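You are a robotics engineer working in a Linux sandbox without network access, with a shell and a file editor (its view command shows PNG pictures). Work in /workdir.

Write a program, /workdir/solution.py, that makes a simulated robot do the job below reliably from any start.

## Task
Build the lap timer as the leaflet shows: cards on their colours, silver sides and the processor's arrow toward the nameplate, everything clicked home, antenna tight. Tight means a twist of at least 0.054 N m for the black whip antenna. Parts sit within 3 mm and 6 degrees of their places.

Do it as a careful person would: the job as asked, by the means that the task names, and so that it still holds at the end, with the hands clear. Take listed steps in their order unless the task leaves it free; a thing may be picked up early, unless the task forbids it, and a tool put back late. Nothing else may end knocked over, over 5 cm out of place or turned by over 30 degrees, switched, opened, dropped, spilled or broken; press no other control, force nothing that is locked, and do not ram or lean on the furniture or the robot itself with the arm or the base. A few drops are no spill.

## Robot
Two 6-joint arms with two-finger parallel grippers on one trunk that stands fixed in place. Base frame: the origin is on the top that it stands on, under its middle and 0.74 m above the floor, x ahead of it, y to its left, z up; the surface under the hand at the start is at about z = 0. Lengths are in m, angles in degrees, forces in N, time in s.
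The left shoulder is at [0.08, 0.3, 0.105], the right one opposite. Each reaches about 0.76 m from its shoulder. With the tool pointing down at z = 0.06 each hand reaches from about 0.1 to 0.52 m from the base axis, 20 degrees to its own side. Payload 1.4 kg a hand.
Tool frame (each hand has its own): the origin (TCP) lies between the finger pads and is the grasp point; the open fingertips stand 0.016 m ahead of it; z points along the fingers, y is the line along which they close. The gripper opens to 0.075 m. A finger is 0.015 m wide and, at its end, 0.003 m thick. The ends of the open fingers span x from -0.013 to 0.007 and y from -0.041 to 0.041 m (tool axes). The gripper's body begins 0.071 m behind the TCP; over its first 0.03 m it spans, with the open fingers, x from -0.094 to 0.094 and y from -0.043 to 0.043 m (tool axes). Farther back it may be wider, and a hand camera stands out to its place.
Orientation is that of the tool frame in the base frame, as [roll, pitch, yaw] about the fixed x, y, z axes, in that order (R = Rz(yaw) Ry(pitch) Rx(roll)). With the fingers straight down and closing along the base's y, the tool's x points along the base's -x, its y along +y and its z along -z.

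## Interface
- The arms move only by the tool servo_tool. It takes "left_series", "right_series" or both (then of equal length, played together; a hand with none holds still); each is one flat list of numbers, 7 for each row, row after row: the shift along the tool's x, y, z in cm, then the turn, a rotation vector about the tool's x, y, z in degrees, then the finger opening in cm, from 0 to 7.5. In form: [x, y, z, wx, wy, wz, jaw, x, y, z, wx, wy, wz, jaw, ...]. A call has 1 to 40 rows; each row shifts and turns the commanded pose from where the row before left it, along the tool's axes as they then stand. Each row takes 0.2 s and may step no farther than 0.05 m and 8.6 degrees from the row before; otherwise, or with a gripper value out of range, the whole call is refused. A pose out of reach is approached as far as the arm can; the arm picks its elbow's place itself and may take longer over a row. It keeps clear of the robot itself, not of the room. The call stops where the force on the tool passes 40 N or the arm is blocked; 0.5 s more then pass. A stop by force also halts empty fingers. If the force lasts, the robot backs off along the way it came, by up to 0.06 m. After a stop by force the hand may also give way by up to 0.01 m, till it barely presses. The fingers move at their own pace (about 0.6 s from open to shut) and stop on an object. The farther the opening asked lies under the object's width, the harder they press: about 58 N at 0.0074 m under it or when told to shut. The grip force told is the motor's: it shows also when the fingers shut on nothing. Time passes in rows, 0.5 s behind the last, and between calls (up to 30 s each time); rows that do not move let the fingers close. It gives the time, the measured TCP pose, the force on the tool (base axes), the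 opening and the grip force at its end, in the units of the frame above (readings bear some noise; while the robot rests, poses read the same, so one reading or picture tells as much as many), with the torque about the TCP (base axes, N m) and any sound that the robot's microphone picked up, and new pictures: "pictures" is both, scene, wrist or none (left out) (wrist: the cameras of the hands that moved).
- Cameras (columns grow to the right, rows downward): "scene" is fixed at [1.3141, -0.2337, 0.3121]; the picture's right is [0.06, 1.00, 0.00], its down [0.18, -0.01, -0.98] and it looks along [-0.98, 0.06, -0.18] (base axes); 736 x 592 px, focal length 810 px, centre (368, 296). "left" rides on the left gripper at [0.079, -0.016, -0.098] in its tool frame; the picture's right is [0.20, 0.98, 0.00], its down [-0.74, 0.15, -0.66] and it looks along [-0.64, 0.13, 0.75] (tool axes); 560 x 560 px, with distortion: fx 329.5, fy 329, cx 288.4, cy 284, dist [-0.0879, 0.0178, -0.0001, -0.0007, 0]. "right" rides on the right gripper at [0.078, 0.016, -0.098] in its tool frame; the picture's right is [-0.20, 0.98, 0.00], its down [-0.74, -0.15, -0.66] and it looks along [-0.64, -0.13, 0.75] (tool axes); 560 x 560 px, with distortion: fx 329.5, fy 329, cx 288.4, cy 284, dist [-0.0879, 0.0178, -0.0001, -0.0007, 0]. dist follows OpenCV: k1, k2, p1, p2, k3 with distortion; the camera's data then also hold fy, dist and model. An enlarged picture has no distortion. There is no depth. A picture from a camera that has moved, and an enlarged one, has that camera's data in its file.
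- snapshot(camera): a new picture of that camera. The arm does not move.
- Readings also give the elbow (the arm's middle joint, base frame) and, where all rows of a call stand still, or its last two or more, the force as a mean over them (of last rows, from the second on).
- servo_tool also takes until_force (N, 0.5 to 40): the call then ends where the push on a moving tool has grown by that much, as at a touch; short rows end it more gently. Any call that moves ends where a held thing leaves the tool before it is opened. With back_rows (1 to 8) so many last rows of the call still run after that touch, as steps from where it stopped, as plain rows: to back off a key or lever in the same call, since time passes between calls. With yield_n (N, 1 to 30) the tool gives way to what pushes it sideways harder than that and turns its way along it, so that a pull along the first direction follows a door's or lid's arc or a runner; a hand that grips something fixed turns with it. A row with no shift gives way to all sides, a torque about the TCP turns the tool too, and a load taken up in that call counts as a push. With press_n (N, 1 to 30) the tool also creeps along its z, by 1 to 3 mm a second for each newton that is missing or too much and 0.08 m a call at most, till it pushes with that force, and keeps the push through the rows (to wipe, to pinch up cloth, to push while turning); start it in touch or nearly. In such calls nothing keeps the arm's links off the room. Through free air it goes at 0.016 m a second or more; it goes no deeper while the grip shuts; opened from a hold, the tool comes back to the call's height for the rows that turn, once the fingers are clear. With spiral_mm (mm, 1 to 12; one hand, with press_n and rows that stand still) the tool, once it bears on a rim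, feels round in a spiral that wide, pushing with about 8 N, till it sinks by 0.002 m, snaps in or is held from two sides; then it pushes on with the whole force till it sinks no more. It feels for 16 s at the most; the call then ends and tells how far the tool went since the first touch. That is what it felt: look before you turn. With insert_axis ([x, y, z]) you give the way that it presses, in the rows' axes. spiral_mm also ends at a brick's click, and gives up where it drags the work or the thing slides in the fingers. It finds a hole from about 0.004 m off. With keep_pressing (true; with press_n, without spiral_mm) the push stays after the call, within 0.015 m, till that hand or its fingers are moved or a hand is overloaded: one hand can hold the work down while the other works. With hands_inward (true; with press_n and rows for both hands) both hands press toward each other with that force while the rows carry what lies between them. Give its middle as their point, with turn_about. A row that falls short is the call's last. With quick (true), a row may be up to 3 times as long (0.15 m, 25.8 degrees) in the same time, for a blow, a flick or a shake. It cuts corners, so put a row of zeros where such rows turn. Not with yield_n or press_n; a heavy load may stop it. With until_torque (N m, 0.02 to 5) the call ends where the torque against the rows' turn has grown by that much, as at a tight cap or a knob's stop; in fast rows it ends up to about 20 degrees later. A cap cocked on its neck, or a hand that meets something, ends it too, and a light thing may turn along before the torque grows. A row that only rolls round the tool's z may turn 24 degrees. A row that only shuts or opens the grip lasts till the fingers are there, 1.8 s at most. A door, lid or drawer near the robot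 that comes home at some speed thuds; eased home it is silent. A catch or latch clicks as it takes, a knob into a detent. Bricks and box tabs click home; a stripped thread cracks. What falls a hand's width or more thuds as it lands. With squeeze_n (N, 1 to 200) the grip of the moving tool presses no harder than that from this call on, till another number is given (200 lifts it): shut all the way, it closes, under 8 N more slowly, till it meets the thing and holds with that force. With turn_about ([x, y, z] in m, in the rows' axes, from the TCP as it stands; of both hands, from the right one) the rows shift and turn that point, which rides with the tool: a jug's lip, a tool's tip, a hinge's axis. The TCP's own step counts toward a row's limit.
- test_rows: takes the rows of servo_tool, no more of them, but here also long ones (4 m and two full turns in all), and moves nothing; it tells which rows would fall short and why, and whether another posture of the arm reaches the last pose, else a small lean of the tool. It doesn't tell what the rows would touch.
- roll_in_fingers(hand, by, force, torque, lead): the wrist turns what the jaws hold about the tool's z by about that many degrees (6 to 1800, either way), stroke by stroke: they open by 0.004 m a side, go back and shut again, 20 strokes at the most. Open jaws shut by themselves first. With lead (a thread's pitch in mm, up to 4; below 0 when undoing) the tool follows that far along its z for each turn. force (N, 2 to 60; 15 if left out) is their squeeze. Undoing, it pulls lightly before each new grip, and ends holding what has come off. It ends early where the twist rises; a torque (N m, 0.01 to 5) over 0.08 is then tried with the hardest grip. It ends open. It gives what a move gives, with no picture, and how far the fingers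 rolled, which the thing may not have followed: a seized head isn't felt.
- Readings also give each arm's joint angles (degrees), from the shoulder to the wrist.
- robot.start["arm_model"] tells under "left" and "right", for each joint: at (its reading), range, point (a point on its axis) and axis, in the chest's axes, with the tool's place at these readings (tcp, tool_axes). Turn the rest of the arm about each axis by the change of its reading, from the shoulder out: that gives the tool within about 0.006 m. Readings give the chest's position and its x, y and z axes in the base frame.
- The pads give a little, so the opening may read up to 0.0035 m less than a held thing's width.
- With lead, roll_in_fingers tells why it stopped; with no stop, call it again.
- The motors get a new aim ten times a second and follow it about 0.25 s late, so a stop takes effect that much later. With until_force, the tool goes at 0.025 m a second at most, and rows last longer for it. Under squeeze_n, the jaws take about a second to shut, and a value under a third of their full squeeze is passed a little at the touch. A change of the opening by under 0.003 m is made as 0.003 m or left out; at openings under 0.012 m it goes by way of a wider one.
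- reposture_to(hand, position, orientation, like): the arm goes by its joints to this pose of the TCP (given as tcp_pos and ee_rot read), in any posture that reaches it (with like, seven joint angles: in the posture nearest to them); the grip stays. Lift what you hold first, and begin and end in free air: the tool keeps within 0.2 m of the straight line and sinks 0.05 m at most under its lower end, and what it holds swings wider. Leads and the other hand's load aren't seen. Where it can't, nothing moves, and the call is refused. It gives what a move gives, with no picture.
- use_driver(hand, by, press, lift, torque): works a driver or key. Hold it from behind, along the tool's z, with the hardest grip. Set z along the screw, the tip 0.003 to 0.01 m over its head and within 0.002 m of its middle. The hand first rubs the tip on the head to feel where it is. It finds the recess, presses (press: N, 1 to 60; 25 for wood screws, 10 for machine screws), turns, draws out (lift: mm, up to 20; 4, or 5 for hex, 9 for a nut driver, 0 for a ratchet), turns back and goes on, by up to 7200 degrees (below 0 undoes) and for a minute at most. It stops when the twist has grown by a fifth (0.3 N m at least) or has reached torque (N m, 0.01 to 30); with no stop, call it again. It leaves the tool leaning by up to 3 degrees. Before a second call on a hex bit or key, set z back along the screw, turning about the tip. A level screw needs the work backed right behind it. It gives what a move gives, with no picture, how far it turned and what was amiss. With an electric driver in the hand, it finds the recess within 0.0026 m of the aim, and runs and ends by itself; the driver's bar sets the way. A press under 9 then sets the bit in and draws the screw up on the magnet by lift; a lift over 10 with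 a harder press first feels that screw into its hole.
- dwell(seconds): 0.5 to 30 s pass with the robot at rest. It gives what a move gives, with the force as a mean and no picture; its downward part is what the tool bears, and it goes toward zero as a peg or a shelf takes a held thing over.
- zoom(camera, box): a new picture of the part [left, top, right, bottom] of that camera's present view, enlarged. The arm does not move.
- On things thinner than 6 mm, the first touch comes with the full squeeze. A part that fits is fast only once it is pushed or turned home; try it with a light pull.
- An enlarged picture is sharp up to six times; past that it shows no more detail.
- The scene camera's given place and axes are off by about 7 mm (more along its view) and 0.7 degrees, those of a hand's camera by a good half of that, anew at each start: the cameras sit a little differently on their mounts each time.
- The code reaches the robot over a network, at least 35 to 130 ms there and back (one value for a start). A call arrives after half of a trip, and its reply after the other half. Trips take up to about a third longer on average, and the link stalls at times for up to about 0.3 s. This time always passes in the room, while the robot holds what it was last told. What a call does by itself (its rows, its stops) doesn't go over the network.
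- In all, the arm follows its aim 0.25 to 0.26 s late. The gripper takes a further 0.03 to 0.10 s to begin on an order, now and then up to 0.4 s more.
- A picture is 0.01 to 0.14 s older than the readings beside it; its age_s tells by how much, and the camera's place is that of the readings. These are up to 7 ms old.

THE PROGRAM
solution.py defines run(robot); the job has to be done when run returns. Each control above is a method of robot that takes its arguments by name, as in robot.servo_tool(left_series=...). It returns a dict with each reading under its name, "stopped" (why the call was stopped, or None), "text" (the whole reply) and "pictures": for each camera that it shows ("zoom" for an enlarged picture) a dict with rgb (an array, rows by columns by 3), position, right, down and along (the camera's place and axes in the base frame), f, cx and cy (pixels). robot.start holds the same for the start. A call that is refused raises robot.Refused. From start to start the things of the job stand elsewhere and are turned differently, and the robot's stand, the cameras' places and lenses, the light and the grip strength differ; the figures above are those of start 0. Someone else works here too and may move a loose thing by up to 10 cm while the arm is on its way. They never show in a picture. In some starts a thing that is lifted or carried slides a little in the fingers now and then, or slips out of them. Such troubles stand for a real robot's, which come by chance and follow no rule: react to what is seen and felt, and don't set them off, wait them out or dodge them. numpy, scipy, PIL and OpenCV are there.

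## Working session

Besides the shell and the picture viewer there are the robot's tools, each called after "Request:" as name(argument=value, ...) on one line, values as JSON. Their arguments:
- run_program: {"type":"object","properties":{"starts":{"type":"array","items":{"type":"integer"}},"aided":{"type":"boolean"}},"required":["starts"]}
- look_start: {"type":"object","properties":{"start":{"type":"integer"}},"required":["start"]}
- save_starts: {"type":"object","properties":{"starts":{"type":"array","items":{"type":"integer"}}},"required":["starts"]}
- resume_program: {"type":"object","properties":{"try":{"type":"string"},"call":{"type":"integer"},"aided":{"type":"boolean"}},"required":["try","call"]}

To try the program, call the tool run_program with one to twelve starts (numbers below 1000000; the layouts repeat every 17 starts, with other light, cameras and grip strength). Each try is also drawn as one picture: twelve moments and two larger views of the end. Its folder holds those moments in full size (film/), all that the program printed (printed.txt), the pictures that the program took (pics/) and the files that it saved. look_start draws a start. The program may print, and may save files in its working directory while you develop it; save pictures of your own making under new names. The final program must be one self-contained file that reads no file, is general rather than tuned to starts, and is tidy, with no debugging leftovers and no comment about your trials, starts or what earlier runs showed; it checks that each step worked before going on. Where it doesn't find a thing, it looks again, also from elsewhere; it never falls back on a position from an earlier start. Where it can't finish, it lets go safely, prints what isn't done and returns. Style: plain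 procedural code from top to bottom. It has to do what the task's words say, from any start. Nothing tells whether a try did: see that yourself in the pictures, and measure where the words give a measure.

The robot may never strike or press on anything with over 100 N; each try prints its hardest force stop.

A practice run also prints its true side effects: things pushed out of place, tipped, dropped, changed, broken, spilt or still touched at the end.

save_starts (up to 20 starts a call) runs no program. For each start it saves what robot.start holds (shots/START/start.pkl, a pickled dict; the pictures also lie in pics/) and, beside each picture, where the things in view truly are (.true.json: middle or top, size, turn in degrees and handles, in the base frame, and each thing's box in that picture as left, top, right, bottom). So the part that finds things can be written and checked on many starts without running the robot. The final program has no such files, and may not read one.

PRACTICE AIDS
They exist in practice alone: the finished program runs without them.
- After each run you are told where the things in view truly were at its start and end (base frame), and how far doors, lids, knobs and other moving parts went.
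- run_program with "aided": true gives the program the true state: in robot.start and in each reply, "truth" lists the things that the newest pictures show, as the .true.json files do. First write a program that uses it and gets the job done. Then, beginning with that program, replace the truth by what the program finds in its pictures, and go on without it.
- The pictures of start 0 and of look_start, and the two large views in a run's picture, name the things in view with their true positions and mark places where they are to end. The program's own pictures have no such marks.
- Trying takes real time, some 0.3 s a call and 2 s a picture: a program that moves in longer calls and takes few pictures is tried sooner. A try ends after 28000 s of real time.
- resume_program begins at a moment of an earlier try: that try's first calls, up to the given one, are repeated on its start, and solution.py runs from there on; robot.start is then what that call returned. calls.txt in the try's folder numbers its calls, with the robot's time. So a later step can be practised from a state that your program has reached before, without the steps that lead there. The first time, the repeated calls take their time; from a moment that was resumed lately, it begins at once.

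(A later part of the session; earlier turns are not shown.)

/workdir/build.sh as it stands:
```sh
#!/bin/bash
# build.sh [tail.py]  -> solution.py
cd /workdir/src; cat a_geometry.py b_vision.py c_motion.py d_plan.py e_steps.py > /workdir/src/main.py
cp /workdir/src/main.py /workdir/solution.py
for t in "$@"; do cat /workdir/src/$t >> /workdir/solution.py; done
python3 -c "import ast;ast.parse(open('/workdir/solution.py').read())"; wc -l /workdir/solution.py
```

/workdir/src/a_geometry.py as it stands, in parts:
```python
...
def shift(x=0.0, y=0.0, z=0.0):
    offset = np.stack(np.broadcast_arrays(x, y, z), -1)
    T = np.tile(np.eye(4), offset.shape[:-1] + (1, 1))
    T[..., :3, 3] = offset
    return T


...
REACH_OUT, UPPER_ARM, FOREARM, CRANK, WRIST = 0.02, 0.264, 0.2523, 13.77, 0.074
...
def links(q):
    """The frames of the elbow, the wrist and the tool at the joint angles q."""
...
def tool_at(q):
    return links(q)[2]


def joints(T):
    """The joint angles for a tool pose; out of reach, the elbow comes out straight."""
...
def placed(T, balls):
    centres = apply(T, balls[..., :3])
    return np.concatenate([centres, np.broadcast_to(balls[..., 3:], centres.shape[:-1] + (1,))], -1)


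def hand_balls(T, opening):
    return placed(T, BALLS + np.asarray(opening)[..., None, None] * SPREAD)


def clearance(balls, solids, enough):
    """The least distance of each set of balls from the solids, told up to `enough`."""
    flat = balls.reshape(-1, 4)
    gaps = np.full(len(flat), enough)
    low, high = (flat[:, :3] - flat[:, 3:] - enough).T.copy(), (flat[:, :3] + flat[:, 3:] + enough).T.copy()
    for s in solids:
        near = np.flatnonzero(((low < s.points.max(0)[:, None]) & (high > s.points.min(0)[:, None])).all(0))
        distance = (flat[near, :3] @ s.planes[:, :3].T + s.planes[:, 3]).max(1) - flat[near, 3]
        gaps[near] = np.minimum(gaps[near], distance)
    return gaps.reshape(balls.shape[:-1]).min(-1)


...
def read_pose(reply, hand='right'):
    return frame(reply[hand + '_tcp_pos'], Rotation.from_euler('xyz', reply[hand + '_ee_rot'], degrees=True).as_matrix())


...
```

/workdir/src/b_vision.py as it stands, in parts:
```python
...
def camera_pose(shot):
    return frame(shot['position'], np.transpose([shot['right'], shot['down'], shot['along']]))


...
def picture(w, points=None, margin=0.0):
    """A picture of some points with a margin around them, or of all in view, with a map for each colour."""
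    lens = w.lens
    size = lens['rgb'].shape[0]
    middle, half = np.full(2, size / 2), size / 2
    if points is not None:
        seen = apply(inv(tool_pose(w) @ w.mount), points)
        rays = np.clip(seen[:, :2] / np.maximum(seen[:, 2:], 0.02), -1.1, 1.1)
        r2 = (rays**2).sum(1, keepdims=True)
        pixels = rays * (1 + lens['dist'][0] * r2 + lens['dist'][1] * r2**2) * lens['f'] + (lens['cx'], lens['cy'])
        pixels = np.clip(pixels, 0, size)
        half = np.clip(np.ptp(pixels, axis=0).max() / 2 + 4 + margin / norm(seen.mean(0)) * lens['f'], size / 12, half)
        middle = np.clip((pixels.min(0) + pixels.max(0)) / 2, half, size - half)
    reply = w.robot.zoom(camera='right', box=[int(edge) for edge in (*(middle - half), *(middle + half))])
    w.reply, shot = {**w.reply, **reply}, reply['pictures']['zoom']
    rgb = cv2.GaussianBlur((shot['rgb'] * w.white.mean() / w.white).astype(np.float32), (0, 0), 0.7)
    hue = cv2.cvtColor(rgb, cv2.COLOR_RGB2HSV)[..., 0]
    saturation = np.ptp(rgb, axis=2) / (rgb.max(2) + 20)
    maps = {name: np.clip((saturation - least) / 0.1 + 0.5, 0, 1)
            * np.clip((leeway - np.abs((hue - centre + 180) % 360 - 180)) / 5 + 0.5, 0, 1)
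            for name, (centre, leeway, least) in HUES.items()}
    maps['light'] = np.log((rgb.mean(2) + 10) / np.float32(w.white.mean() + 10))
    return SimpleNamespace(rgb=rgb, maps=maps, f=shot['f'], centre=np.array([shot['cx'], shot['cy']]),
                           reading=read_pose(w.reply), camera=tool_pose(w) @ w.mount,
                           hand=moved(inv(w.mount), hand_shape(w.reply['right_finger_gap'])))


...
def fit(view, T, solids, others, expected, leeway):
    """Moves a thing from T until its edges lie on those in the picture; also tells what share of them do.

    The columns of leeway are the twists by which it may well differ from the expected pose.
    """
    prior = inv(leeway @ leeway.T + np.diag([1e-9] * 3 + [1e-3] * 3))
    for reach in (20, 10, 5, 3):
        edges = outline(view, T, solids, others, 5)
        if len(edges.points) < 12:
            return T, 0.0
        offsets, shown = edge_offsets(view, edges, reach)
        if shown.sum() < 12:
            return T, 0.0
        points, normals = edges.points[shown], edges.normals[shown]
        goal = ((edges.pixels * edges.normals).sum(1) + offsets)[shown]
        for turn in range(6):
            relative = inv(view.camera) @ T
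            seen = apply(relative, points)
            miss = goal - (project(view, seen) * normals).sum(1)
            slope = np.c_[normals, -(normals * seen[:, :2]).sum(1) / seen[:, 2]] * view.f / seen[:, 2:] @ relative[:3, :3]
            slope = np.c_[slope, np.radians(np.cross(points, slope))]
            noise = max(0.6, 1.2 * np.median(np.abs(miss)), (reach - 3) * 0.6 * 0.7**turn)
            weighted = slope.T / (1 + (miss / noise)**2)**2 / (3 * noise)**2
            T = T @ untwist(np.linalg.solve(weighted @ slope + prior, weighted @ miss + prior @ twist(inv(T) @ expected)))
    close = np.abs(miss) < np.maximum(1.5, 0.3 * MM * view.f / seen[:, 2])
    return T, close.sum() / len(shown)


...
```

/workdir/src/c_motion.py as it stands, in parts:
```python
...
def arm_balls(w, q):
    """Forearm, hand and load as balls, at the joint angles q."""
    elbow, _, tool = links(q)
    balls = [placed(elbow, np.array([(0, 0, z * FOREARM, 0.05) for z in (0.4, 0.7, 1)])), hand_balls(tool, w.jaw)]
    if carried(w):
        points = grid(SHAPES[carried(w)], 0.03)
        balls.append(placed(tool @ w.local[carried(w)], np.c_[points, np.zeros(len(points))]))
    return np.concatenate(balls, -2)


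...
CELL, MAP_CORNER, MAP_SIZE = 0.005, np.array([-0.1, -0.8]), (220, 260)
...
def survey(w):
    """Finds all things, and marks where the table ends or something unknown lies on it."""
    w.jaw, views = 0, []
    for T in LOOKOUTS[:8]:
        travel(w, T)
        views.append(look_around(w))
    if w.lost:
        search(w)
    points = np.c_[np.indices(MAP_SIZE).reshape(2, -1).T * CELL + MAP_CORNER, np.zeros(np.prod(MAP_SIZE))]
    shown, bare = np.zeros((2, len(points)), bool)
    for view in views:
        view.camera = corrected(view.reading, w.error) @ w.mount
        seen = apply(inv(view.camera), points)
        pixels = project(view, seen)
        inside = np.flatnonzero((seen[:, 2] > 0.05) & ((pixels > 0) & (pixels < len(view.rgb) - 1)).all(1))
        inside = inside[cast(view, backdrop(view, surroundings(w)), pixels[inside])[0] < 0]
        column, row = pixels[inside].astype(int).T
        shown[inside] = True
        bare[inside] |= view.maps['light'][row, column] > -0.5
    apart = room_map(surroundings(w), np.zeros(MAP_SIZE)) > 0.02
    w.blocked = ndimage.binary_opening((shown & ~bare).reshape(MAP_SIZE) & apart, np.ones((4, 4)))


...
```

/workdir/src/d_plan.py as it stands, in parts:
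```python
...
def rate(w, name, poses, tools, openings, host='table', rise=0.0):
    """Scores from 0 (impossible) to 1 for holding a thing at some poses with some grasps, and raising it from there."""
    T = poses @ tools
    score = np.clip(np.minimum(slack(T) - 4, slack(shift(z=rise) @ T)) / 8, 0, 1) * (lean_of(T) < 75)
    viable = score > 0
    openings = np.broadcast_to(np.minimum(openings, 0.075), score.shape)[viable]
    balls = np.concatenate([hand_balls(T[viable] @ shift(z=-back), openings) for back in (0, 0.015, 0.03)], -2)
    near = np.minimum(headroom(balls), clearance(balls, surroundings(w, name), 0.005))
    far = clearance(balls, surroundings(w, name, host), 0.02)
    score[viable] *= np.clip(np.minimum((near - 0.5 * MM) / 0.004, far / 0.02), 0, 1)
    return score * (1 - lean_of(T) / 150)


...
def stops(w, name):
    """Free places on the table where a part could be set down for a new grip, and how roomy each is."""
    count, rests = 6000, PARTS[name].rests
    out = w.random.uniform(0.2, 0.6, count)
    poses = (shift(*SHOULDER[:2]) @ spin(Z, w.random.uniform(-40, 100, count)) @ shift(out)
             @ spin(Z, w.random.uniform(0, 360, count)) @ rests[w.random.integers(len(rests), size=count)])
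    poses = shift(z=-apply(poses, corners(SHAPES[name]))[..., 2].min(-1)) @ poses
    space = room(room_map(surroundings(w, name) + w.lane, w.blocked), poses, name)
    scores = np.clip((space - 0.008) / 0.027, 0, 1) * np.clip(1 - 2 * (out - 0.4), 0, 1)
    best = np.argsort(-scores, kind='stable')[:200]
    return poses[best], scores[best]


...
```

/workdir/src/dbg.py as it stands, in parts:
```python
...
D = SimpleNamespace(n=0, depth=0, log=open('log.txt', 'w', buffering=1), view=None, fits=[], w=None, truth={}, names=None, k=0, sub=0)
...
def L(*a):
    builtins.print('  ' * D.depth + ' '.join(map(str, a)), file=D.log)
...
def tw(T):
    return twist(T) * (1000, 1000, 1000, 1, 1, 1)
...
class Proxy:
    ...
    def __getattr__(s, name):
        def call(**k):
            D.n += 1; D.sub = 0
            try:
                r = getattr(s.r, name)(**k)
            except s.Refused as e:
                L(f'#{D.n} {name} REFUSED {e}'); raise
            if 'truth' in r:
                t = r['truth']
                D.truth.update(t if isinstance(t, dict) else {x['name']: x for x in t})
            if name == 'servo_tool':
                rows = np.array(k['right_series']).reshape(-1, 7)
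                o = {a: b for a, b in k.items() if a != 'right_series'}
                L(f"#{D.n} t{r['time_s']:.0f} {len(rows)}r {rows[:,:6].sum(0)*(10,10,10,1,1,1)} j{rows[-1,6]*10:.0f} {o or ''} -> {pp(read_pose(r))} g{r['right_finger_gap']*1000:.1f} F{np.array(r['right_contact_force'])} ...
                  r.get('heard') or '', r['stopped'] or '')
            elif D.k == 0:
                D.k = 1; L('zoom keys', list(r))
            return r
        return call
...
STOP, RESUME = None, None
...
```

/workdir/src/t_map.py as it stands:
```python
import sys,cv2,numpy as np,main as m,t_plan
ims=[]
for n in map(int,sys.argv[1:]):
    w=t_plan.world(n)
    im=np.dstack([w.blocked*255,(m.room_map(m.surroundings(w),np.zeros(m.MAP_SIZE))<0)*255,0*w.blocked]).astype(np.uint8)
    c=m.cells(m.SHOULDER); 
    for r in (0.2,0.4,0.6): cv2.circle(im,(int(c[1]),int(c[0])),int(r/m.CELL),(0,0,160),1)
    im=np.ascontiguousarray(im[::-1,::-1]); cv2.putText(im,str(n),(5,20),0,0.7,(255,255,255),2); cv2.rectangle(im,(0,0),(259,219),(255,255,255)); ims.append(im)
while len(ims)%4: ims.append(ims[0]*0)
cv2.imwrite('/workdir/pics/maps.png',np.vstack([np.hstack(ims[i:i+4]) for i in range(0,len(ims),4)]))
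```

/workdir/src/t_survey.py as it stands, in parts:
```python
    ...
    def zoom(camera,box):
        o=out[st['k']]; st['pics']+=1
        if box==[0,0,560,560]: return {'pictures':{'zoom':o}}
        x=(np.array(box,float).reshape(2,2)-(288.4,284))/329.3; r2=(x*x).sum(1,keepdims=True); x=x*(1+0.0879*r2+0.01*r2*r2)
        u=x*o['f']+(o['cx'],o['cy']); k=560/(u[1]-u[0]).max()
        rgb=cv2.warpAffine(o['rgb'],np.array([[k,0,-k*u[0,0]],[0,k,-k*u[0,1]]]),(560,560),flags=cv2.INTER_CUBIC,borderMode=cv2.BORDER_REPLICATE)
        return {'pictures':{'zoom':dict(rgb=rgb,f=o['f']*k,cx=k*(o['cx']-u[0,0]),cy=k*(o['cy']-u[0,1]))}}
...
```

```bash
cd /workdir/src; python3 - <<'E'
s=open('a_geometry.py').read()
s=s.replace('''def clearance(balls''','''def forearm_balls(q):
    return placed(links(q)[0], np.array([(0, 0, share * FOREARM, 0.04) for share in (0.1, 0.4, 0.7, 1)]))


def clearance(balls''')
open('a_geometry.py','w').write(s)
s=open('c_motion.py').read()
s=s.replace('''    elbow, _, tool = links(q)
    balls = [placed(elbow, np.array([(0, 0, z * FOREARM, 0.05) for z in (0.4, 0.7, 1)])), hand_balls(tool, w.jaw)]
''','''    tool = tool_at(q)
    balls = [forearm_balls(q), hand_balls(tool, w.jaw)]
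''')
s=s.replace('''    shown, bare = np.zeros((2, len(points)), bool)
''','''    bare = np.zeros(len(points), bool)
''').replace('''        shown[inside] = True
''','').replace("(shown & ~bare).reshape(MAP_SIZE) & apart","~bare.reshape(MAP_SIZE) & apart")
open('c_motion.py','w').write(s)
s=open('d_plan.py').read()
s=s.replace('''    balls = np.concatenate([hand_balls(T[viable] @ shift(z=-back), openings) for back in (0, 0.015, 0.03)], -2)
''','''    balls = np.concatenate([forearm_balls(joints(T[viable])),
                            *(hand_balls(T[viable] @ shift(z=-back), openings) for back in (0, 0.015, 0.03))], -2)
''').replace("uniform(-40, 100, count)","uniform(-40, 70, count)")
open('d_plan.py','w').write(s)
E
cd ..; ./build.sh dbg.py; cd src; (OMP_NUM_THREADS=1 python3 t_survey.py q 0 1 2 3 4 5 6 7 > /tmp/a.txt 2>&1 &  OMP_NUM_THREADS=1 python3 t_survey.py q 8 9 10 11 12 13 14 15 > /tmp/b.txt 2>&1; wait);  python3 t_map.py 0 1 2 3 4 5 6 7 8 9 10 11 12 13 15 16; (OMP_NUM_THREADS=1 python3 t_plan.py q 0 1 2 3 4 5 6 7 > /tmp/a.txt 2>&1 &  OMP_NUM_THREADS=1 python3 t_plan.py q 8 9 10 11 12 13 15 16 > /tmp/b.txt 2>&1; wait); cut -c1-900 /tmp/a.txt /tmp/b.txt
```

```text
1452 /workdir/solution.py
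0 left [] 8s calls 267 rows 1386 pics 151 slack (3.8, 'grip base')
    put processor lean0 w30 table(279,-273,0 h-29 s0 r221); slide 10 (485,-108,0 h91 s0 r466)->(405,-288,0 h91 s0 r345) goal (405,-288,0 h91 s0 r345); put cover lean45 w13 table(508,-96,0 h141 s0 r493)
1 left [] 4s calls 283 rows 1462 pics 160 slack (3.2, 'grip processor')
    slide 10 (567,-139,0 h69 s0 r532)->(407,-299,0 h84 s0 r347) goal (407,-299,0 h84 s0 r347); put processor lean22 w36 table(262,-374,0 h-118 s0 r215); pull (767,-158,0 h-23 s0 r721); pull (726,-167,0 h-23 s0 r679); pull (684,-175,0 h-23 s0 r637); put cover lean53 w13 table(465,-98,0 h-26 s0 r453)
2 left [] 4s calls 282 rows 1517 pics 157 slack (3.2, 'put antenna')
    slide 20 (556,-188,0 h-95 s0 r508)->(396,-208,0 h100 s0 r348) goal (396,-208,0 h100 s0 r348); pull (732,-14,0 h-179 s0 r730); pull (694,-31,0 h-179 s0 r688); put cover lean60 w13 table(554,-139,0 h-98 s0 r520); put cover lean15 w13 base
3 left [] 22s calls 247 rows 1216 pics 151 slack (3.8, 'put antenna')
    slide 4 (277,-200,0 h-179 s0 r239)->(317,-180,0 h166 s0 r284) goal (317,-180,0 h166 s0 r284); put yellow card lean15 w8 base; put log stick lean23 w9 base; put antenna lean45 w10 base
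4 left [] 4s calls 284 rows 1534 pics 157 slack (4.1, 'grip cover')
    slide 14 (552,-232,0 h-110 s0 r497)->(372,-312,0 h-170 s0 r312) goal (372,-312,0 h-170 s0 r312); put processor lean15 w30 table(225,-115,0 h161 s0 r248); pull (733,-138,0 h-49 s0 r692); pull (692,-148,0 h-49 s0 r650); put cover lean53 w55 table(167,-69,0 h-51 s0 r254)
5 left [] 4s calls 265 rows 1257 pics 148 slack (3.1, 'grip cover')
    slide 17 (475,-76,0 h76 s0 r472)->(335,-296,0 h16 s0 r275) goal (335,-296,0 h16 s0 r275); pull (701,-62,0 h-135 s0 r684); put cover lean60 w13 table(425,-72,0 h-71 s0 r430)
6 left [] 4s calls 275 rows 1412 pics 160 slack (3.1, 'grip processor')
    slide 9 (451,-111,0 h-47 s0 r434)->(371,-191,0 h-107 s0 r330) goal (371,-191,0 h-107 s0 r330); put yellow card lean23 w8 base; pull (722,36,0 h175 s0 r742); pull (684,17,0 h175 s0 r700); pull (647,-2,0 h175 s0 r658); put cover lean60 w13 table(519,-241,0 h-104 s0 r463)
7 left ['red card', 'blue card', 'yellow card', 'green card', 'processor', 'cover', 'log stick', 'antenna'] 26s calls 33 rows 96 pics 0 slack (-124.0, '')
    !!red card: no grip on the base lets it be slid; !!red card: no grip on the base lets it be slid; !!red card: no grip on the base lets it be slid; !!red card: no grip on the base lets it be slid; !!red card: no grip on the base lets it be slid; !!red card: no grip on the base lets it be slid; !!red card: no grip on the base lets it be slid; !!red card: no grip on the base lets it be slid; !!red card: no grip on the base lets it be slid; !!red card: no grip on the base lets it be slid
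8 left ['red card', 'blue card', 'yellow card', 'green card', 'processor', 'cover', 'log stick', 'antenna'] 8s calls 33 rows 89 pics 0 slack (-180.0, '')
    !!red card: no grip on the base lets it be slid; !!red card: no grip on the base lets it be slid; !!red card: no grip on the base lets it be slid; !!red card: no grip on the base lets it be slid; !!red card: no grip on the base lets it be slid; !!red card: no grip on the base lets it be slid; !!red card: no grip on the base lets it be slid; !!red card: no grip on the base lets it be slid; !!red card: no grip on the base lets it be slid; !!red card: no grip on the base lets it be slid
9 left [] 4s calls 274 rows 1614 pics 154 slack (3.7, 'grip antenna')
    slide 14 (506,-45,0 h180 s0 r514)->(366,-245,0 h-180 s0 r311) goal (366,-245,0 h180 s0 r311); pull (730,1,0 h-99 s0 r734); pull (691,-16,0 h-99 s0 r692); pull (653,-34,0 h-99 s0 r650); put cover lean60 w55 table(425,-72,0 h-71 s0 r430)
10 left ['red card', 'blue card', 'yellow card', 'green card', 'processor', 'cover', 'log stick', 'antenna'] 11s calls 75 rows 220 pics 14 slack (3.0, 'grip base')
    put cover lean60 w55 table(185,-63,0 h21 s0 r268); slide 36 (467,31,0 h10 s0 r525)->(487,31,0 h-5 s0 r540) goal (367,-249,0 h-170 s0 r311); slide 34 (487,31,0 h-5 s0 r540)->(507,31,0 h-5 s0 r556) goal (367,-249,0 h-170 s0 r311); !!red card: no grip on the base lets it be slid; !!red card: no grip on the base lets it be slid; !!red card: no grip on the base lets it be slid; !!red card: no grip on the base lets it be slid; !!red card: no grip on the base lets it be slid; !!red card: no grip on the base lets it be slid; !!red card: no grip on the base lets it be slid; !!red card: no grip on the base lets it be slid; !!red card: no grip on the base lets it be slid; !!red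 card: no grip on the base lets it be slid
11 left ['blue card', 'yellow card', 'green card', 'processor', 'cover', 'log stick', 'antenna'] 289s calls 111 rows 392 pics 40 slack (-78.5, 'put blue card')
    slide 20 (288,-185,0 h-114 s0 r255)->(328,-405,0 h171 s0 r288) goal (328,-405,0 h171 s0 r288); put red card lean23 w28 base; put blue card lean30 w28 base; !!blue card: no place for the base within reach; !!blue card: no place for the base within reach; !!blue card: no place for the base within reach; !!blue card: no place for the base within reach; !!blue card: no place for the base within reach; !!blue card: no place for the base within reach; !!blue card: no place for the base within reach; !!blue card: no place for the base within reach; !!blue card: no place for the base within reach; !!blue card: no place for the base within reach
12 left [] 16s calls 283 rows 1417 pics 155 slack (3.2, 'put antenna')
    slide 21 (539,-25,0 h88 s0 r552)->(459,-105,0 h118 s0 r444) goal (379,-185,0 h-92 s0 r339); slide 15 (459,-105,0 h118 s0 r444)->(379,-185,0 h-92 s0 r339) goal (379,-185,0 h-92 s0 r339); pull (719,-110,0 h63 s0 r686); pull (678,-121,0 h63 s0 r644); put cover lean60 w55 table(229,8,0 h178 s0 r352)
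13 left [] 4s calls 258 rows 1368 pics 145 slack (3.3, 'grip cover')
    slide 13 (457,16,0 h-174 s0 r507)->(297,-104,0 h-159 s0 r308) goal (297,-104,0 h-159 s0 r308); put cover lean53 w55 table(491,-291,0 h18 s0 r432)
15 left ['processor', 'cover', 'log stick', 'antenna'] 2s calls 141 rows 528 pics 64 slack (-56.5, 'put green card')
    slide 9 (499,-143,0 h45 s0 r466)->(359,-303,0 h45 s0 r299) goal (359,-303,0 h45 s0 r299); !!processor: no way to move the processor; !!processor: no way to move the processor; !!processor: no way to move the processor; !!processor: no way to move the processor; !!processor: no way to move the processor; !!processor: no way to move the processor; !!processor: no way to move the processor; !!processor: no way to move the processor; !!processor: no way to move the processor; !!processor: no way to move the processor
16 left [] 3s calls 261 rows 1266 pics 151 slack (3.6, 'put antenna')
    slide 12 (518,-217,0 h7 s0 r465)->(338,-297,0 h37 s0 r278) goal (338,-297,0 h37 s0 r278); pull (723,-82,0 h-104 s0 r698); pull (683,-95,0 h-104 s0 r656); put cover lean60 w55 table(459,-87,0 h-63 s0 r452)
```

View /workdir/pics/maps.png

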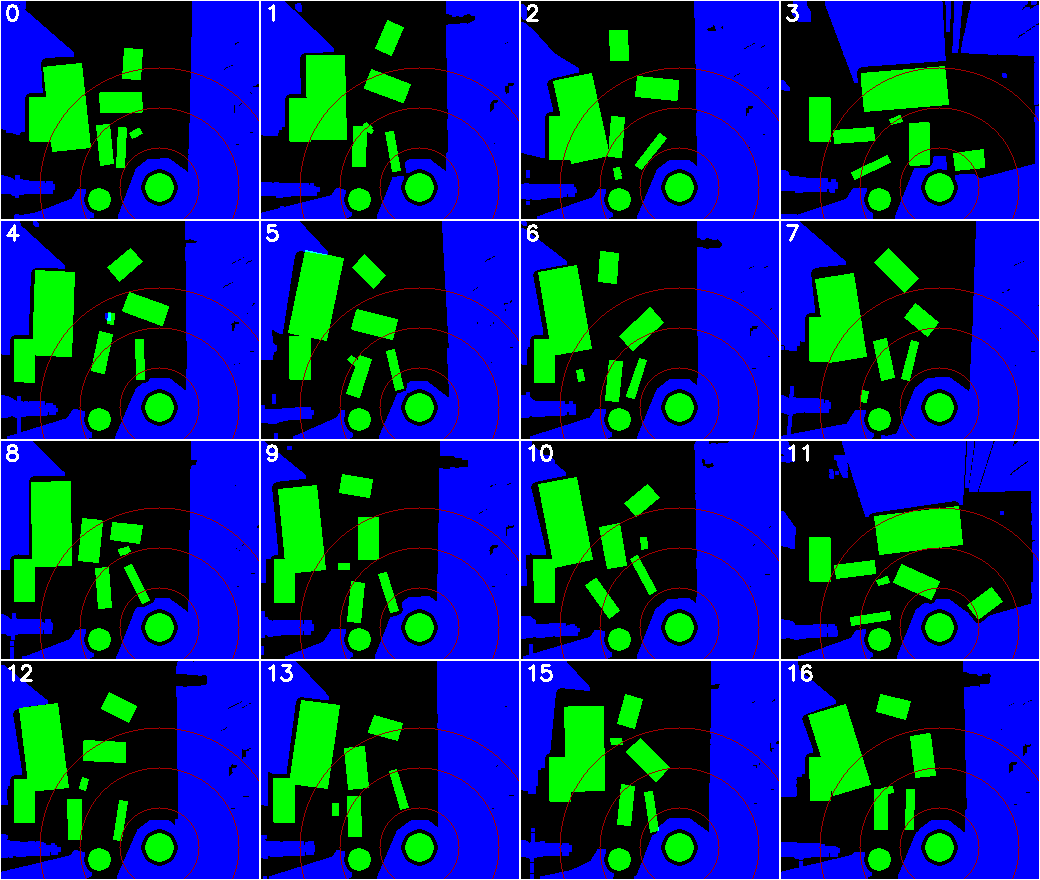

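Request:
run_program(starts=[0], aided=true)

```text
start 0: the program ran to its end; ended at 52 s after 64 calls; force stops 0; side effects: none; picture: runs/023_start0/film.png
truly, at the start (base frame, m): timer base middle [0.485, -0.108, 0.015], turned 91.0 degrees; red receiver card middle [0.234, -0.11, 0.025], turned -2.0 degrees; blue receiver card middle [0.334, -0.113, 0.025], turned -2.0 degrees; green receiver card middle [0.284, -0.111, 0.025], turned -2.0 degrees; yellow receiver card middle [0.184, -0.108, 0.025], turned -2.0 degrees; purple processor board middle [0.33, -0.183, 0.01], turned -152.0 degrees; clear cover middle [0.678, -0.165, 0.035], turned 176.0 degrees; orange log stick middle [0.269, -0.028, 0.03], turned 6.0 degrees; black whip antenna middle [0.207, -0.035, 0.059], turned 96.0 degrees; leaflet middle [0.461, 0.162, 0.133], turned 6.0 degrees; receiver stand middle [0.259, -0.11, 0.007], turned -2.0 degrees; small parts stand middle [0.274, -0.027, 0.009], turned 6.0 degrees
truly, at the end (base frame, m): timer base middle [0.485, -0.108, 0.015], turned 91.0 degrees; red receiver card middle [0.234, -0.11, 0.025], turned -2.0 degrees; blue receiver card middle [0.334, -0.113, 0.025], turned -2.0 degrees; green receiver card middle [0.284, -0.111, 0.025], turned -2.0 degrees; yellow receiver card middle [0.184, -0.108, 0.025], turned -2.0 degrees; purple processor board middle [0.33, -0.183, 0.01], turned -152.0 degrees; clear cover middle [0.678, -0.165, 0.035], turned 176.0 degrees; orange log stick middle [0.269, -0.028, 0.03], turned 6.0 degrees; black whip antenna middle [0.207, -0.035, 0.059], turned 96.0 degrees; leaflet middle [0.461, 0.162, 0.133], turned 6.0 degrees; receiver stand middle [0.259, -0.11,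 0.007], turned -2.0 degrees; small parts stand middle [0.274, -0.027, 0.009], turned 6.0 degrees
[62] there is no free way for the hand
[64] Not done: red card, blue card, yellow card, green card, processor, cover, log stick, antenna
calls 64 cpu 14
```

```bash
cd /workdir/runs/023_start0; cut -c1-220 log.txt
```

```text
#1 t1 1r [0. 0. 0. 0. 0. 0.] j75  -> (398,-297,118 h180 s178) g75.0 F[0.3 0.6 0.1] Mz0.01 sl6  
zoom keys ['stopped', 'text', '1.60 times; it has an f, cx and cy of its own', 'truth', 'pictures']
calibrate 0.898989898989899 [ 3.7 -2.5 -1.5 -0.1 -0.   0.1]
>survey  
  >travel (241,-385,180 h155 s166) 
    #3 t3 8r [ 137.2 -117.4  -75.4    2.9  -16.1   24.6] j0  -> (242,-384,180 h156 s166) g0.0 F[3.8 0.1 2.9] Mz-0.08 sl10  
    #4 t4 1r [ 0.5 -1.3 -0.2  0.  -0.3  0.6] j0  -> (241,-385,180 h155 s166) g0.0 F[ 3.7 -0.8  3.6] Mz0.00 sl11  
  #6 find base q 0.17 0.16 0.11 0.12 
  #8 find card stand q 0.05 0.09 0.10 0.05 0.08 0.07 0.04 0.05 
  #9 find leaflet q 0.00 0.00 0.10 0.09 
  >travel (253,-248,180 h-165 s166) 
    #10 t9 7r [  7.  140.2  -1.9  -9.8   0.2 -39.2] j0  -> (252,-250,180 h-165 s166) g0.0 F[-0.4  0.3 -1.1] Mz-0.08 sl10  
    #11 t10 1r [-1.5  1.1  0.1 -0.  -0.1 -0.2] j0  -> (253,-248,180 h-165 s166) g0.0 F[-1.6 -1.8 -2.1] Mz0.00 sl10  
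  #13 find base q 0.64 0.39 0.53 0.27 FOUND (490,-105,0 h90 s0) | err [ 5.2  3.4 -0.1] yaw -1.1 tilt 0.0/0
  #14 find card stand q 0.96 0.44 0.15 0.96 FOUND (265,-103,0 h-2 s0) | err [ 5.5  6.5 -0.7] yaw -0.5 tilt 0.0/0
  #15 find parts stand q 0.97 0.97 0.62 0.62 FOUND (280,-22,0 h5 s0) | err [6.2 5.1 0. ] yaw -0.7 tilt 0.0/0
  #16 find leaflet q 0.75 0.22 0.00 0.00 FOUND (458,-285,0 h160 s0) | err [  -2.9 -447.    -0.5] yaw 154.4 tilt 0.0/0
  #17 find processor q 0.00 0.00 0.00 0.00 
  >travel (189,-147,180 h-130 s166) 
    #18 t16 6r [  8.8 119.5  -1.6 -11.   -1.3 -33.2] j0  -> (190,-150,182 h-131 s164) g0.0 F[ 1.6 -0.2  1.4] Mz-0.05 sl11  
    #19 t17 1r [ 1.8  1.4  0.7 -0.3 -0.1 -0.3] j0  -> (187,-150,181 h-130 s164) g0.0 F[0.5 1.2 0.8] Mz-0.05 sl11  
  #20 look parts stand d4 dr1.00 q 0.40 0.97 OK [-7.7  6.4  1.4  0.5 -0.1 -0. ] | err [3.9 6.  0. ] yaw -1.2 tilt 0.0/0
  #21 look card stand d4 dr0.15 q 0.97 OK [-3.4 -0.1  0.1 -0.1  0.1 -0.5] | err [ 2.5  7.  -0.7] yaw -0.9 tilt 0.0/0
  #22 look base d4 dr0.15 q 0.72 0.72 OK [-1.3  2.6 -0.3  0.   0.  -0.2] | err [ 2.9  2.4 -0.1] yaw -1.3 tilt 0.0/0
  #23 look leaflet d4 dr0.15 q 0.38 0.00 FAIL [ 0. -0. -0. -0. -0.  0.] | err [  -2.9 -447.    -0.5] yaw 154.4 tilt 0.0/0
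  #25 find processor q 0.00 0.00 0.00 0.00 
  #26 find cover q 0.94 0.39 0.94 0.27 FOUND (674,-168,0 h175 s0) | err [-3.5 -2.5  0.2] yaw -1.2 tilt 0.1/0
  >travel (95,-103,180 h-100 s166) 
    #27 t22 6r [  6.3 107.5  -0.8  -8.7   1.1 -29. ] j0  -> (88,-106,183 h-100 s164) g0.0 F[0.2 0.2 0.7] Mz0.02 sl11  
    #28 t22 1r [ 0.7 -1.6 -1.4 -0.   0.1  0.2] j0  -> (89,-108,184 h-100 s164) g0.0 F[ 1.4 -0.8 -1.9] Mz0.00 sl11  
  #29 look parts stand d4 dr1.00 q 0.95 OK [-5.9  1.7 -0.7  0.2 -0.  -0.1] | err [2.1 6.1 0. ] yaw -1.5 tilt 0.0/0
  #30 look card stand d4 dr0.15 q 0.95 OK [-2.6 -0.4 -0.2  0.1  0.  -0.3] | err [ 0.   6.6 -0.7] yaw -1.2 tilt 0.0/0
  #32 find processor q 0.00 0.00 0.00 0.00 
  >travel (163,-18,270 h-110 s147) 
    #33 t26 4r [  5.1 -24.6 -67.6   4.6 -25.7   7.7] j0  -> (109,-148,242 h-110 s138) g0.0 F[-0.7  0.2 -2.2] Mz0.04 sl15  
    #34 t28 6r [-122.6    0.    62.    -0.1    6.2    0. ] j0  -> (151,-23,270 h-110 s145) g0.0 F[ 0.6 -2.  -1.7] Mz0.05 sl17  
    #35 t29 1r [-2.  -1.3  0.3  0.4  0.   0.5] j0  -> (152,-20,272 h-110 s144) g0.0 F[-1.3 -1.1 -2.6] Mz0.00 sl17  
  >travel (290,-107,270 h-140 s147) 
    #37 t31 6r [   2.1 -154.4   -8.    17.4   -1.    24.2] j0  -> (278,-104,271 h-140 s145) g0.0 F[-2.9 -2.8 -6.3] Mz0.04 sl17  
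    #38 t32 1r [-0.2 -1.3  0.1  0.1 -0.1  0.1] j0  -> (280,-106,271 h-140 s145) g0.0 F[-1.  -0.4 -0.7] Mz-0.02 sl17  
  #39 look base d4 dr1.00 q 0.79 0.79 OK [-5.2 -4.4  2.2  0.1  0.1 -0.6] | err [ 4.4  1.5 -0.1] yaw -1.4 tilt 0.0/0
  >travel (355,-248,270 h-170 s147) 
    #41 t34 6r [  -0.6 -156.3   -9.8   17.5   -1.2   24.8] j0  -> (349,-243,273 h-170 s145) g0.0 F[1.8 1.9 1.9] Mz-0.01 sl16  
    #42 t35 1r [-0.6 -1.  -0.2  0.1  0.2  0.2] j0  -> (349,-244,273 h-171 s145) g0.0 F[-1.1  1.  -1.6] Mz-0.01 sl16  
  #43 look base d4 dr1.00 q 0.75 0.75 OK [-6.3 -5.2 -0.3  0.2  0.1  0. ] | err [ 5.8  0.  -0.1] yaw -0.9 tilt 0.0/0
  #44 look leaflet d4 dr0.15 q 0.00 0.00 FAIL [-0. -0. -0.  0. -0. -0.] | err [  -2.9 -447.    -0.5] yaw 154.4 tilt 0.0/0
  >travel (332,-427,270 h155 s147) 
    #46 t37 3r [ -2.2   2.3 -73.   -0.3 -13.   -0.4] j0  -> (307,-252,332 h-171 s132) g0.0 F[ 1.9 -2.6  3.7] Mz0.08 sl16  
    #47 t39 6r [   1.3 -156.7  -10.3   26.4   -1.2   23.5] j0  -> (289,-406,332 h154 s132) g0.0 F[ 1.2 -1.9  3. ] Mz0.06 sl16  
    #48 t40 3r [ 6.9 -2.3 73.3  0.2 13.   0.5] j0  -> (329,-426,274 h154 s145) g0.0 F[ 1.2 -2.5  1.4] Mz0.05 sl16  
    #49 t41 1r [-0.3  1.6  0.6 -0.1  0.2 -0.3] j0  -> (330,-425,274 h154 s145) g0.0 F[-4.   1.2 -5.8] Mz0.02 sl15  
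  >search  @50
    >travel (241,-385,180 h155 s166) 
      #51 t43 5r [128.8  -3.5  34.5   0.3  18.8   0.4] j0  -> (243,-384,185 h154 s164) g0.0 F[ 1.8 -0.7  1.3] Mz0.01 sl11  
      #52 t44 1r [ 2.4 -0.  -0.2  0.1  0.1  0.3] j0  -> (240,-382,184 h154 s164) g0.0 F[ 0.7 -0.3  0.6] Mz0.02 sl11  
    #54 find processor q 0.00 0.00 0.00 0.00 
    >travel (210,-355,160 h160 s177) 
      #55 t45 2r [41.9 13.  10.2 -0.5 11.2 -4.6] j0  -> (211,-354,166 h159 s174) g0.0 F[ 3.2 -2.9  3.1] Mz0.03 sl5  
      #56 t46 1r [ 0.2 -0.1  1.4 -0.3  0.2 -0.1] j0  -> (210,-353,164 h159 s175) g0.0 F[ 1.3 -1.2  2.2] Mz0.04 sl5  
    #57 look leaflet d4 dr1.00 q 0.00 0.00 FAIL [ 0.  0. -0. -0. -0.  0.] | err [  -2.9 -447.    -0.5] yaw 154.4 tilt 0.0/0
    #59 find processor q 0.00 0.00 0.00 0.00 
    >travel (237,-477,230 h135 s158) 
      #60 t49 5r [-100.7  -90.3  -53.3    5.9  -20.1   23.4] j0  -> (237,-475,232 h134 s156) g0.0 F[-1.4  3.5 -5.2] Mz-0.04 sl10  
      #61 t50 1r [-0.6 -0.6 -1.6  0.2 -0.5  0.3] j0  -> (237,-476,234 h134 s156) g0.0 F[ 1.2 -1.   0.5] Mz0.00 sl10  
    >travel (309,-322,230 h175 s158) 
PRINT there is no free way for the hand
>withdraw  
  >travel (241,-385,180 h155 s166) 
    #63 t51 4r [ 69.2  74.1  29.3  -6.6   8.7 -18.3] j0  -> (241,-384,185 h153 s164) g0.0 F[ 1.  -0.6  1.3] Mz-0.01 sl11  
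    #64 t52 1r [ 0.6  1.   0.1 -0.1  0.3 -0.6] j0  -> (240,-383,184 h154 s164) g0.0 F[-2.1  0.6 -2.8] Mz-0.01 sl11  
PRINT Not done: red card, blue card, yellow card, green card, processor, cover, log stick, antenna
```

```bash
cd /workdir/runs/023_start0; ls *.jpg | tr '\n' ' '; cat /workdir/mont.py; python3 /workdir/mont.py /workdir/pics/m.png 3 v0002* v0013* v0016* v0020* v0022* v0026*
```

```text
v0002_cal.jpg v0006_fbase.jpg v0008_fcardstand.jpg v0009_fleaflet.jpg v0013_fbase.jpg v0014_fcardstand.jpg v0015_fpartsstand.jpg v0016_fleaflet.jpg v0017_fprocessor.jpg v0020_partsstand.jpg v0021_cardstand.jpg v0022_base.jpg v0023_leaflet.jpg v0025_fprocessor.jpg v0026_fcover.jpg v0029_partsstand.jpg v0030_cardstand.jpg v0032_fprocessor.jpg v0039_base.jpg v0043_base.jpg v0044_leaflet.jpg v0054_fprocessor.jpg v0057_leaflet.jpg v0059_fprocessor.jpg import sys
from PIL import Image
out=sys.argv[1]; cols=int(sys.argv[2]); fs=sys.argv[3:]
ims=[Image.open(f).convert('RGB') for f in fs]
w=max(i.width for i in ims); h=max(i.height for i in ims)
rows=(len(ims)+cols-1)//cols
im=Image.new('RGB',(w*cols,h*rows))
for k,i in enumerate(ims): im.paste(i,((k%cols)*w,(k//cols)*h))
if im.width>1400: im=im.resize((1400,int(im.height*1400/im.width)),Image.LANCZOS)
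im.save(out)
```

View /workdir/pics/m.png

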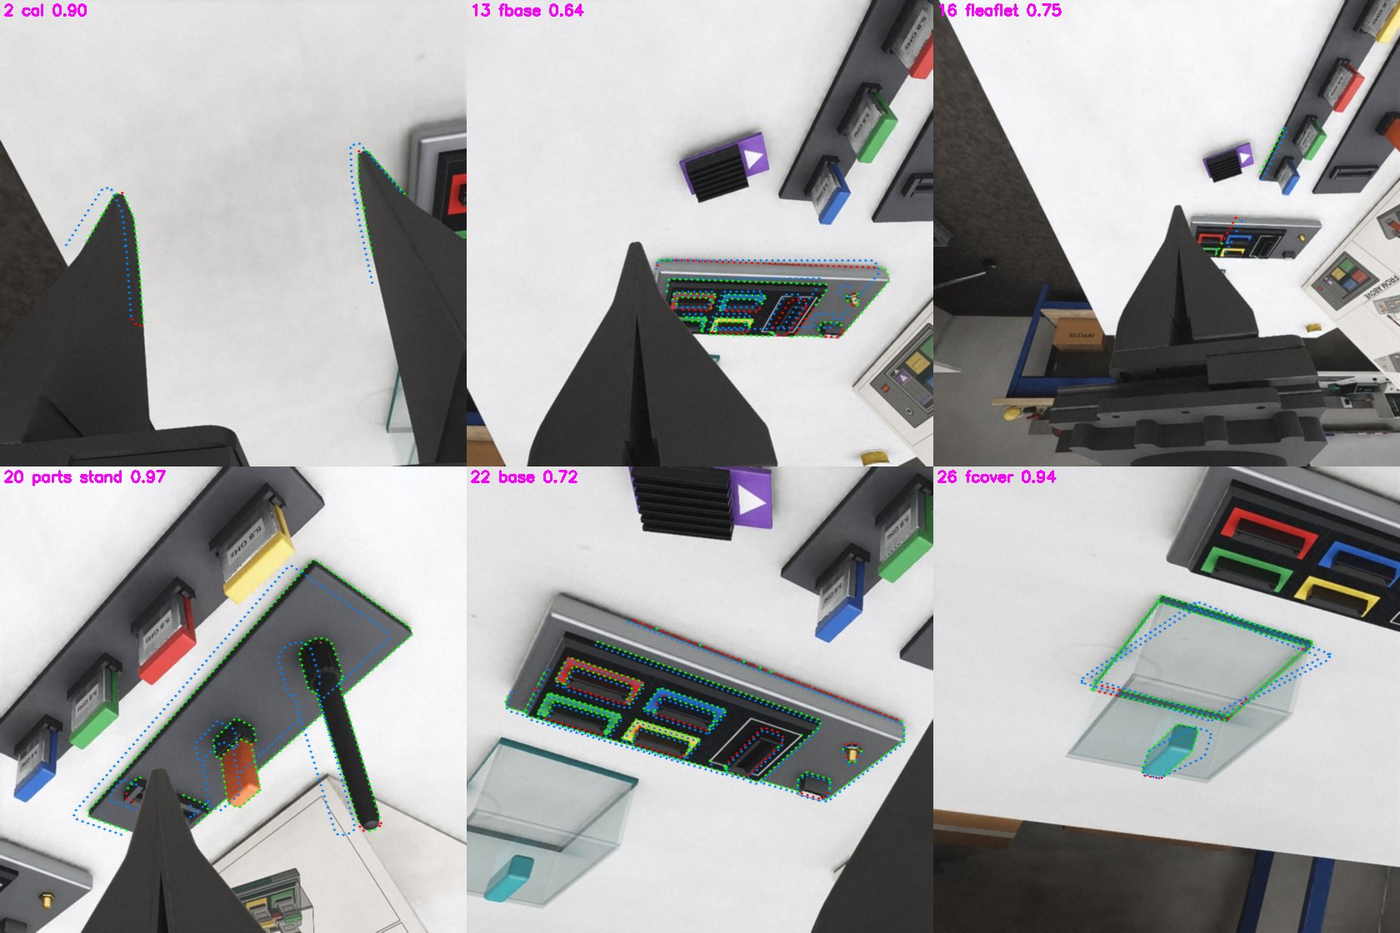

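```bash
cd /workdir/src; python3 - <<'E'
s=open('b_vision.py').read()
s=s.replace("return T, close.sum() / len(shown)","return T, close.sum() / (len(shown) + 15)")
s=s.replace('''    reply = w.robot.zoom(camera='right', box=[int(edge) for edge in (*(middle - half), *(middle + half))])
    w.reply, shot = {**w.reply, **reply}, reply['pictures']['zoom']
''','''    shot = w.robot.zoom(camera='right', box=[int(edge) for edge in (*(middle - half), *(middle + half))])['pictures']['zoom']
''')
open('b_vision.py','w').write(s)
s=open('dbg.py').read()
s=s.replace('''            elif D.k == 0:
                D.k = 1; L('zoom keys', list(r))
''','''                D.last = read_pose(r)
            elif name == 'zoom' and not RESUME:
                m0 = inv(read_pose(s.start)) @ camera_pose(s.start['pictures']['right'])
                d = tw(inv(D.last) @ camera_pose(r['pictures']['zoom']) @ inv(m0))
                if np.abs(d).max() > 0.35: L('settled', d)
''')
open('dbg.py','w').write(s)
E
cd ..; ./build.sh dbg.py
```

```text
1454 /workdir/solution.py
```

Request:
run_program(starts=[0], aided=true)

```text
start 0: the program ran to its end; ended at 1014 s after 1056 calls; force stops 0; side effects: none; picture: runs/024_start0/film.png
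truly, at the start (base frame, m): timer base middle [0.485, -0.108, 0.015], turned 91.0 degrees; red receiver card middle [0.234, -0.11, 0.025], turned -2.0 degrees; blue receiver card middle [0.334, -0.113, 0.025], turned -2.0 degrees; green receiver card middle [0.284, -0.111, 0.025], turned -2.0 degrees; yellow receiver card middle [0.184, -0.108, 0.025], turned -2.0 degrees; purple processor board middle [0.33, -0.183, 0.01], turned -152.0 degrees; clear cover middle [0.678, -0.165, 0.035], turned 176.0 degrees; orange log stick middle [0.269, -0.028, 0.03], turned 6.0 degrees; black whip antenna middle [0.207, -0.035, 0.059], turned 96.0 degrees; leaflet middle [0.461, 0.162, 0.133], turned 6.0 degrees; receiver stand middle [0.259, -0.11, 0.007], turned -2.0 degrees; small parts stand middle [0.274, -0.027, 0.009], turned 6.0 degrees
truly, at the end (base frame, m): timer base middle [0.347, -0.299, 0.015], turned 41.0 degrees; red receiver card middle [0.282, -0.33, 0.042], turned 40.0 degrees; blue receiver card middle [0.316, -0.3, 0.042], turned 41.0 degrees; green receiver card middle [0.307, -0.359, 0.042], turned 42.0 degrees; yellow receiver card middle [0.342, -0.329, 0.042], turned 41.0 degrees; purple processor board middle [0.367, -0.281, 0.034], turned 42.0 degrees; clear cover middle [0.33, -0.314, 0.051], turned 41.0 degrees; orange log stick middle [0.425, -0.265, 0.04], turned 41.0 degrees; black whip antenna middle [0.392, -0.227, 0.072], turned 137.0 degrees; leaflet middle [0.461, 0.162, 0.133], turned 6.0 degrees; receiver stand middle [0.259, -0.11, 0.007], turned -1.0 degrees; small parts stand middle [0.274, -0.028, 0.009], turned 6.0 degrees
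[134] red card: the red card has not clicked
[170] The red card is home.
[219] The blue card is home.
[276] The yellow card is home.
[330] The green card is home.
[373] The processor is home.
[453] The cover is home.
[473] log stick: the base is not where it was
[515] The log stick is home.
[1053] The antenna is home.
[1056] The lap timer is built.
calls 1056 cpu 121
```

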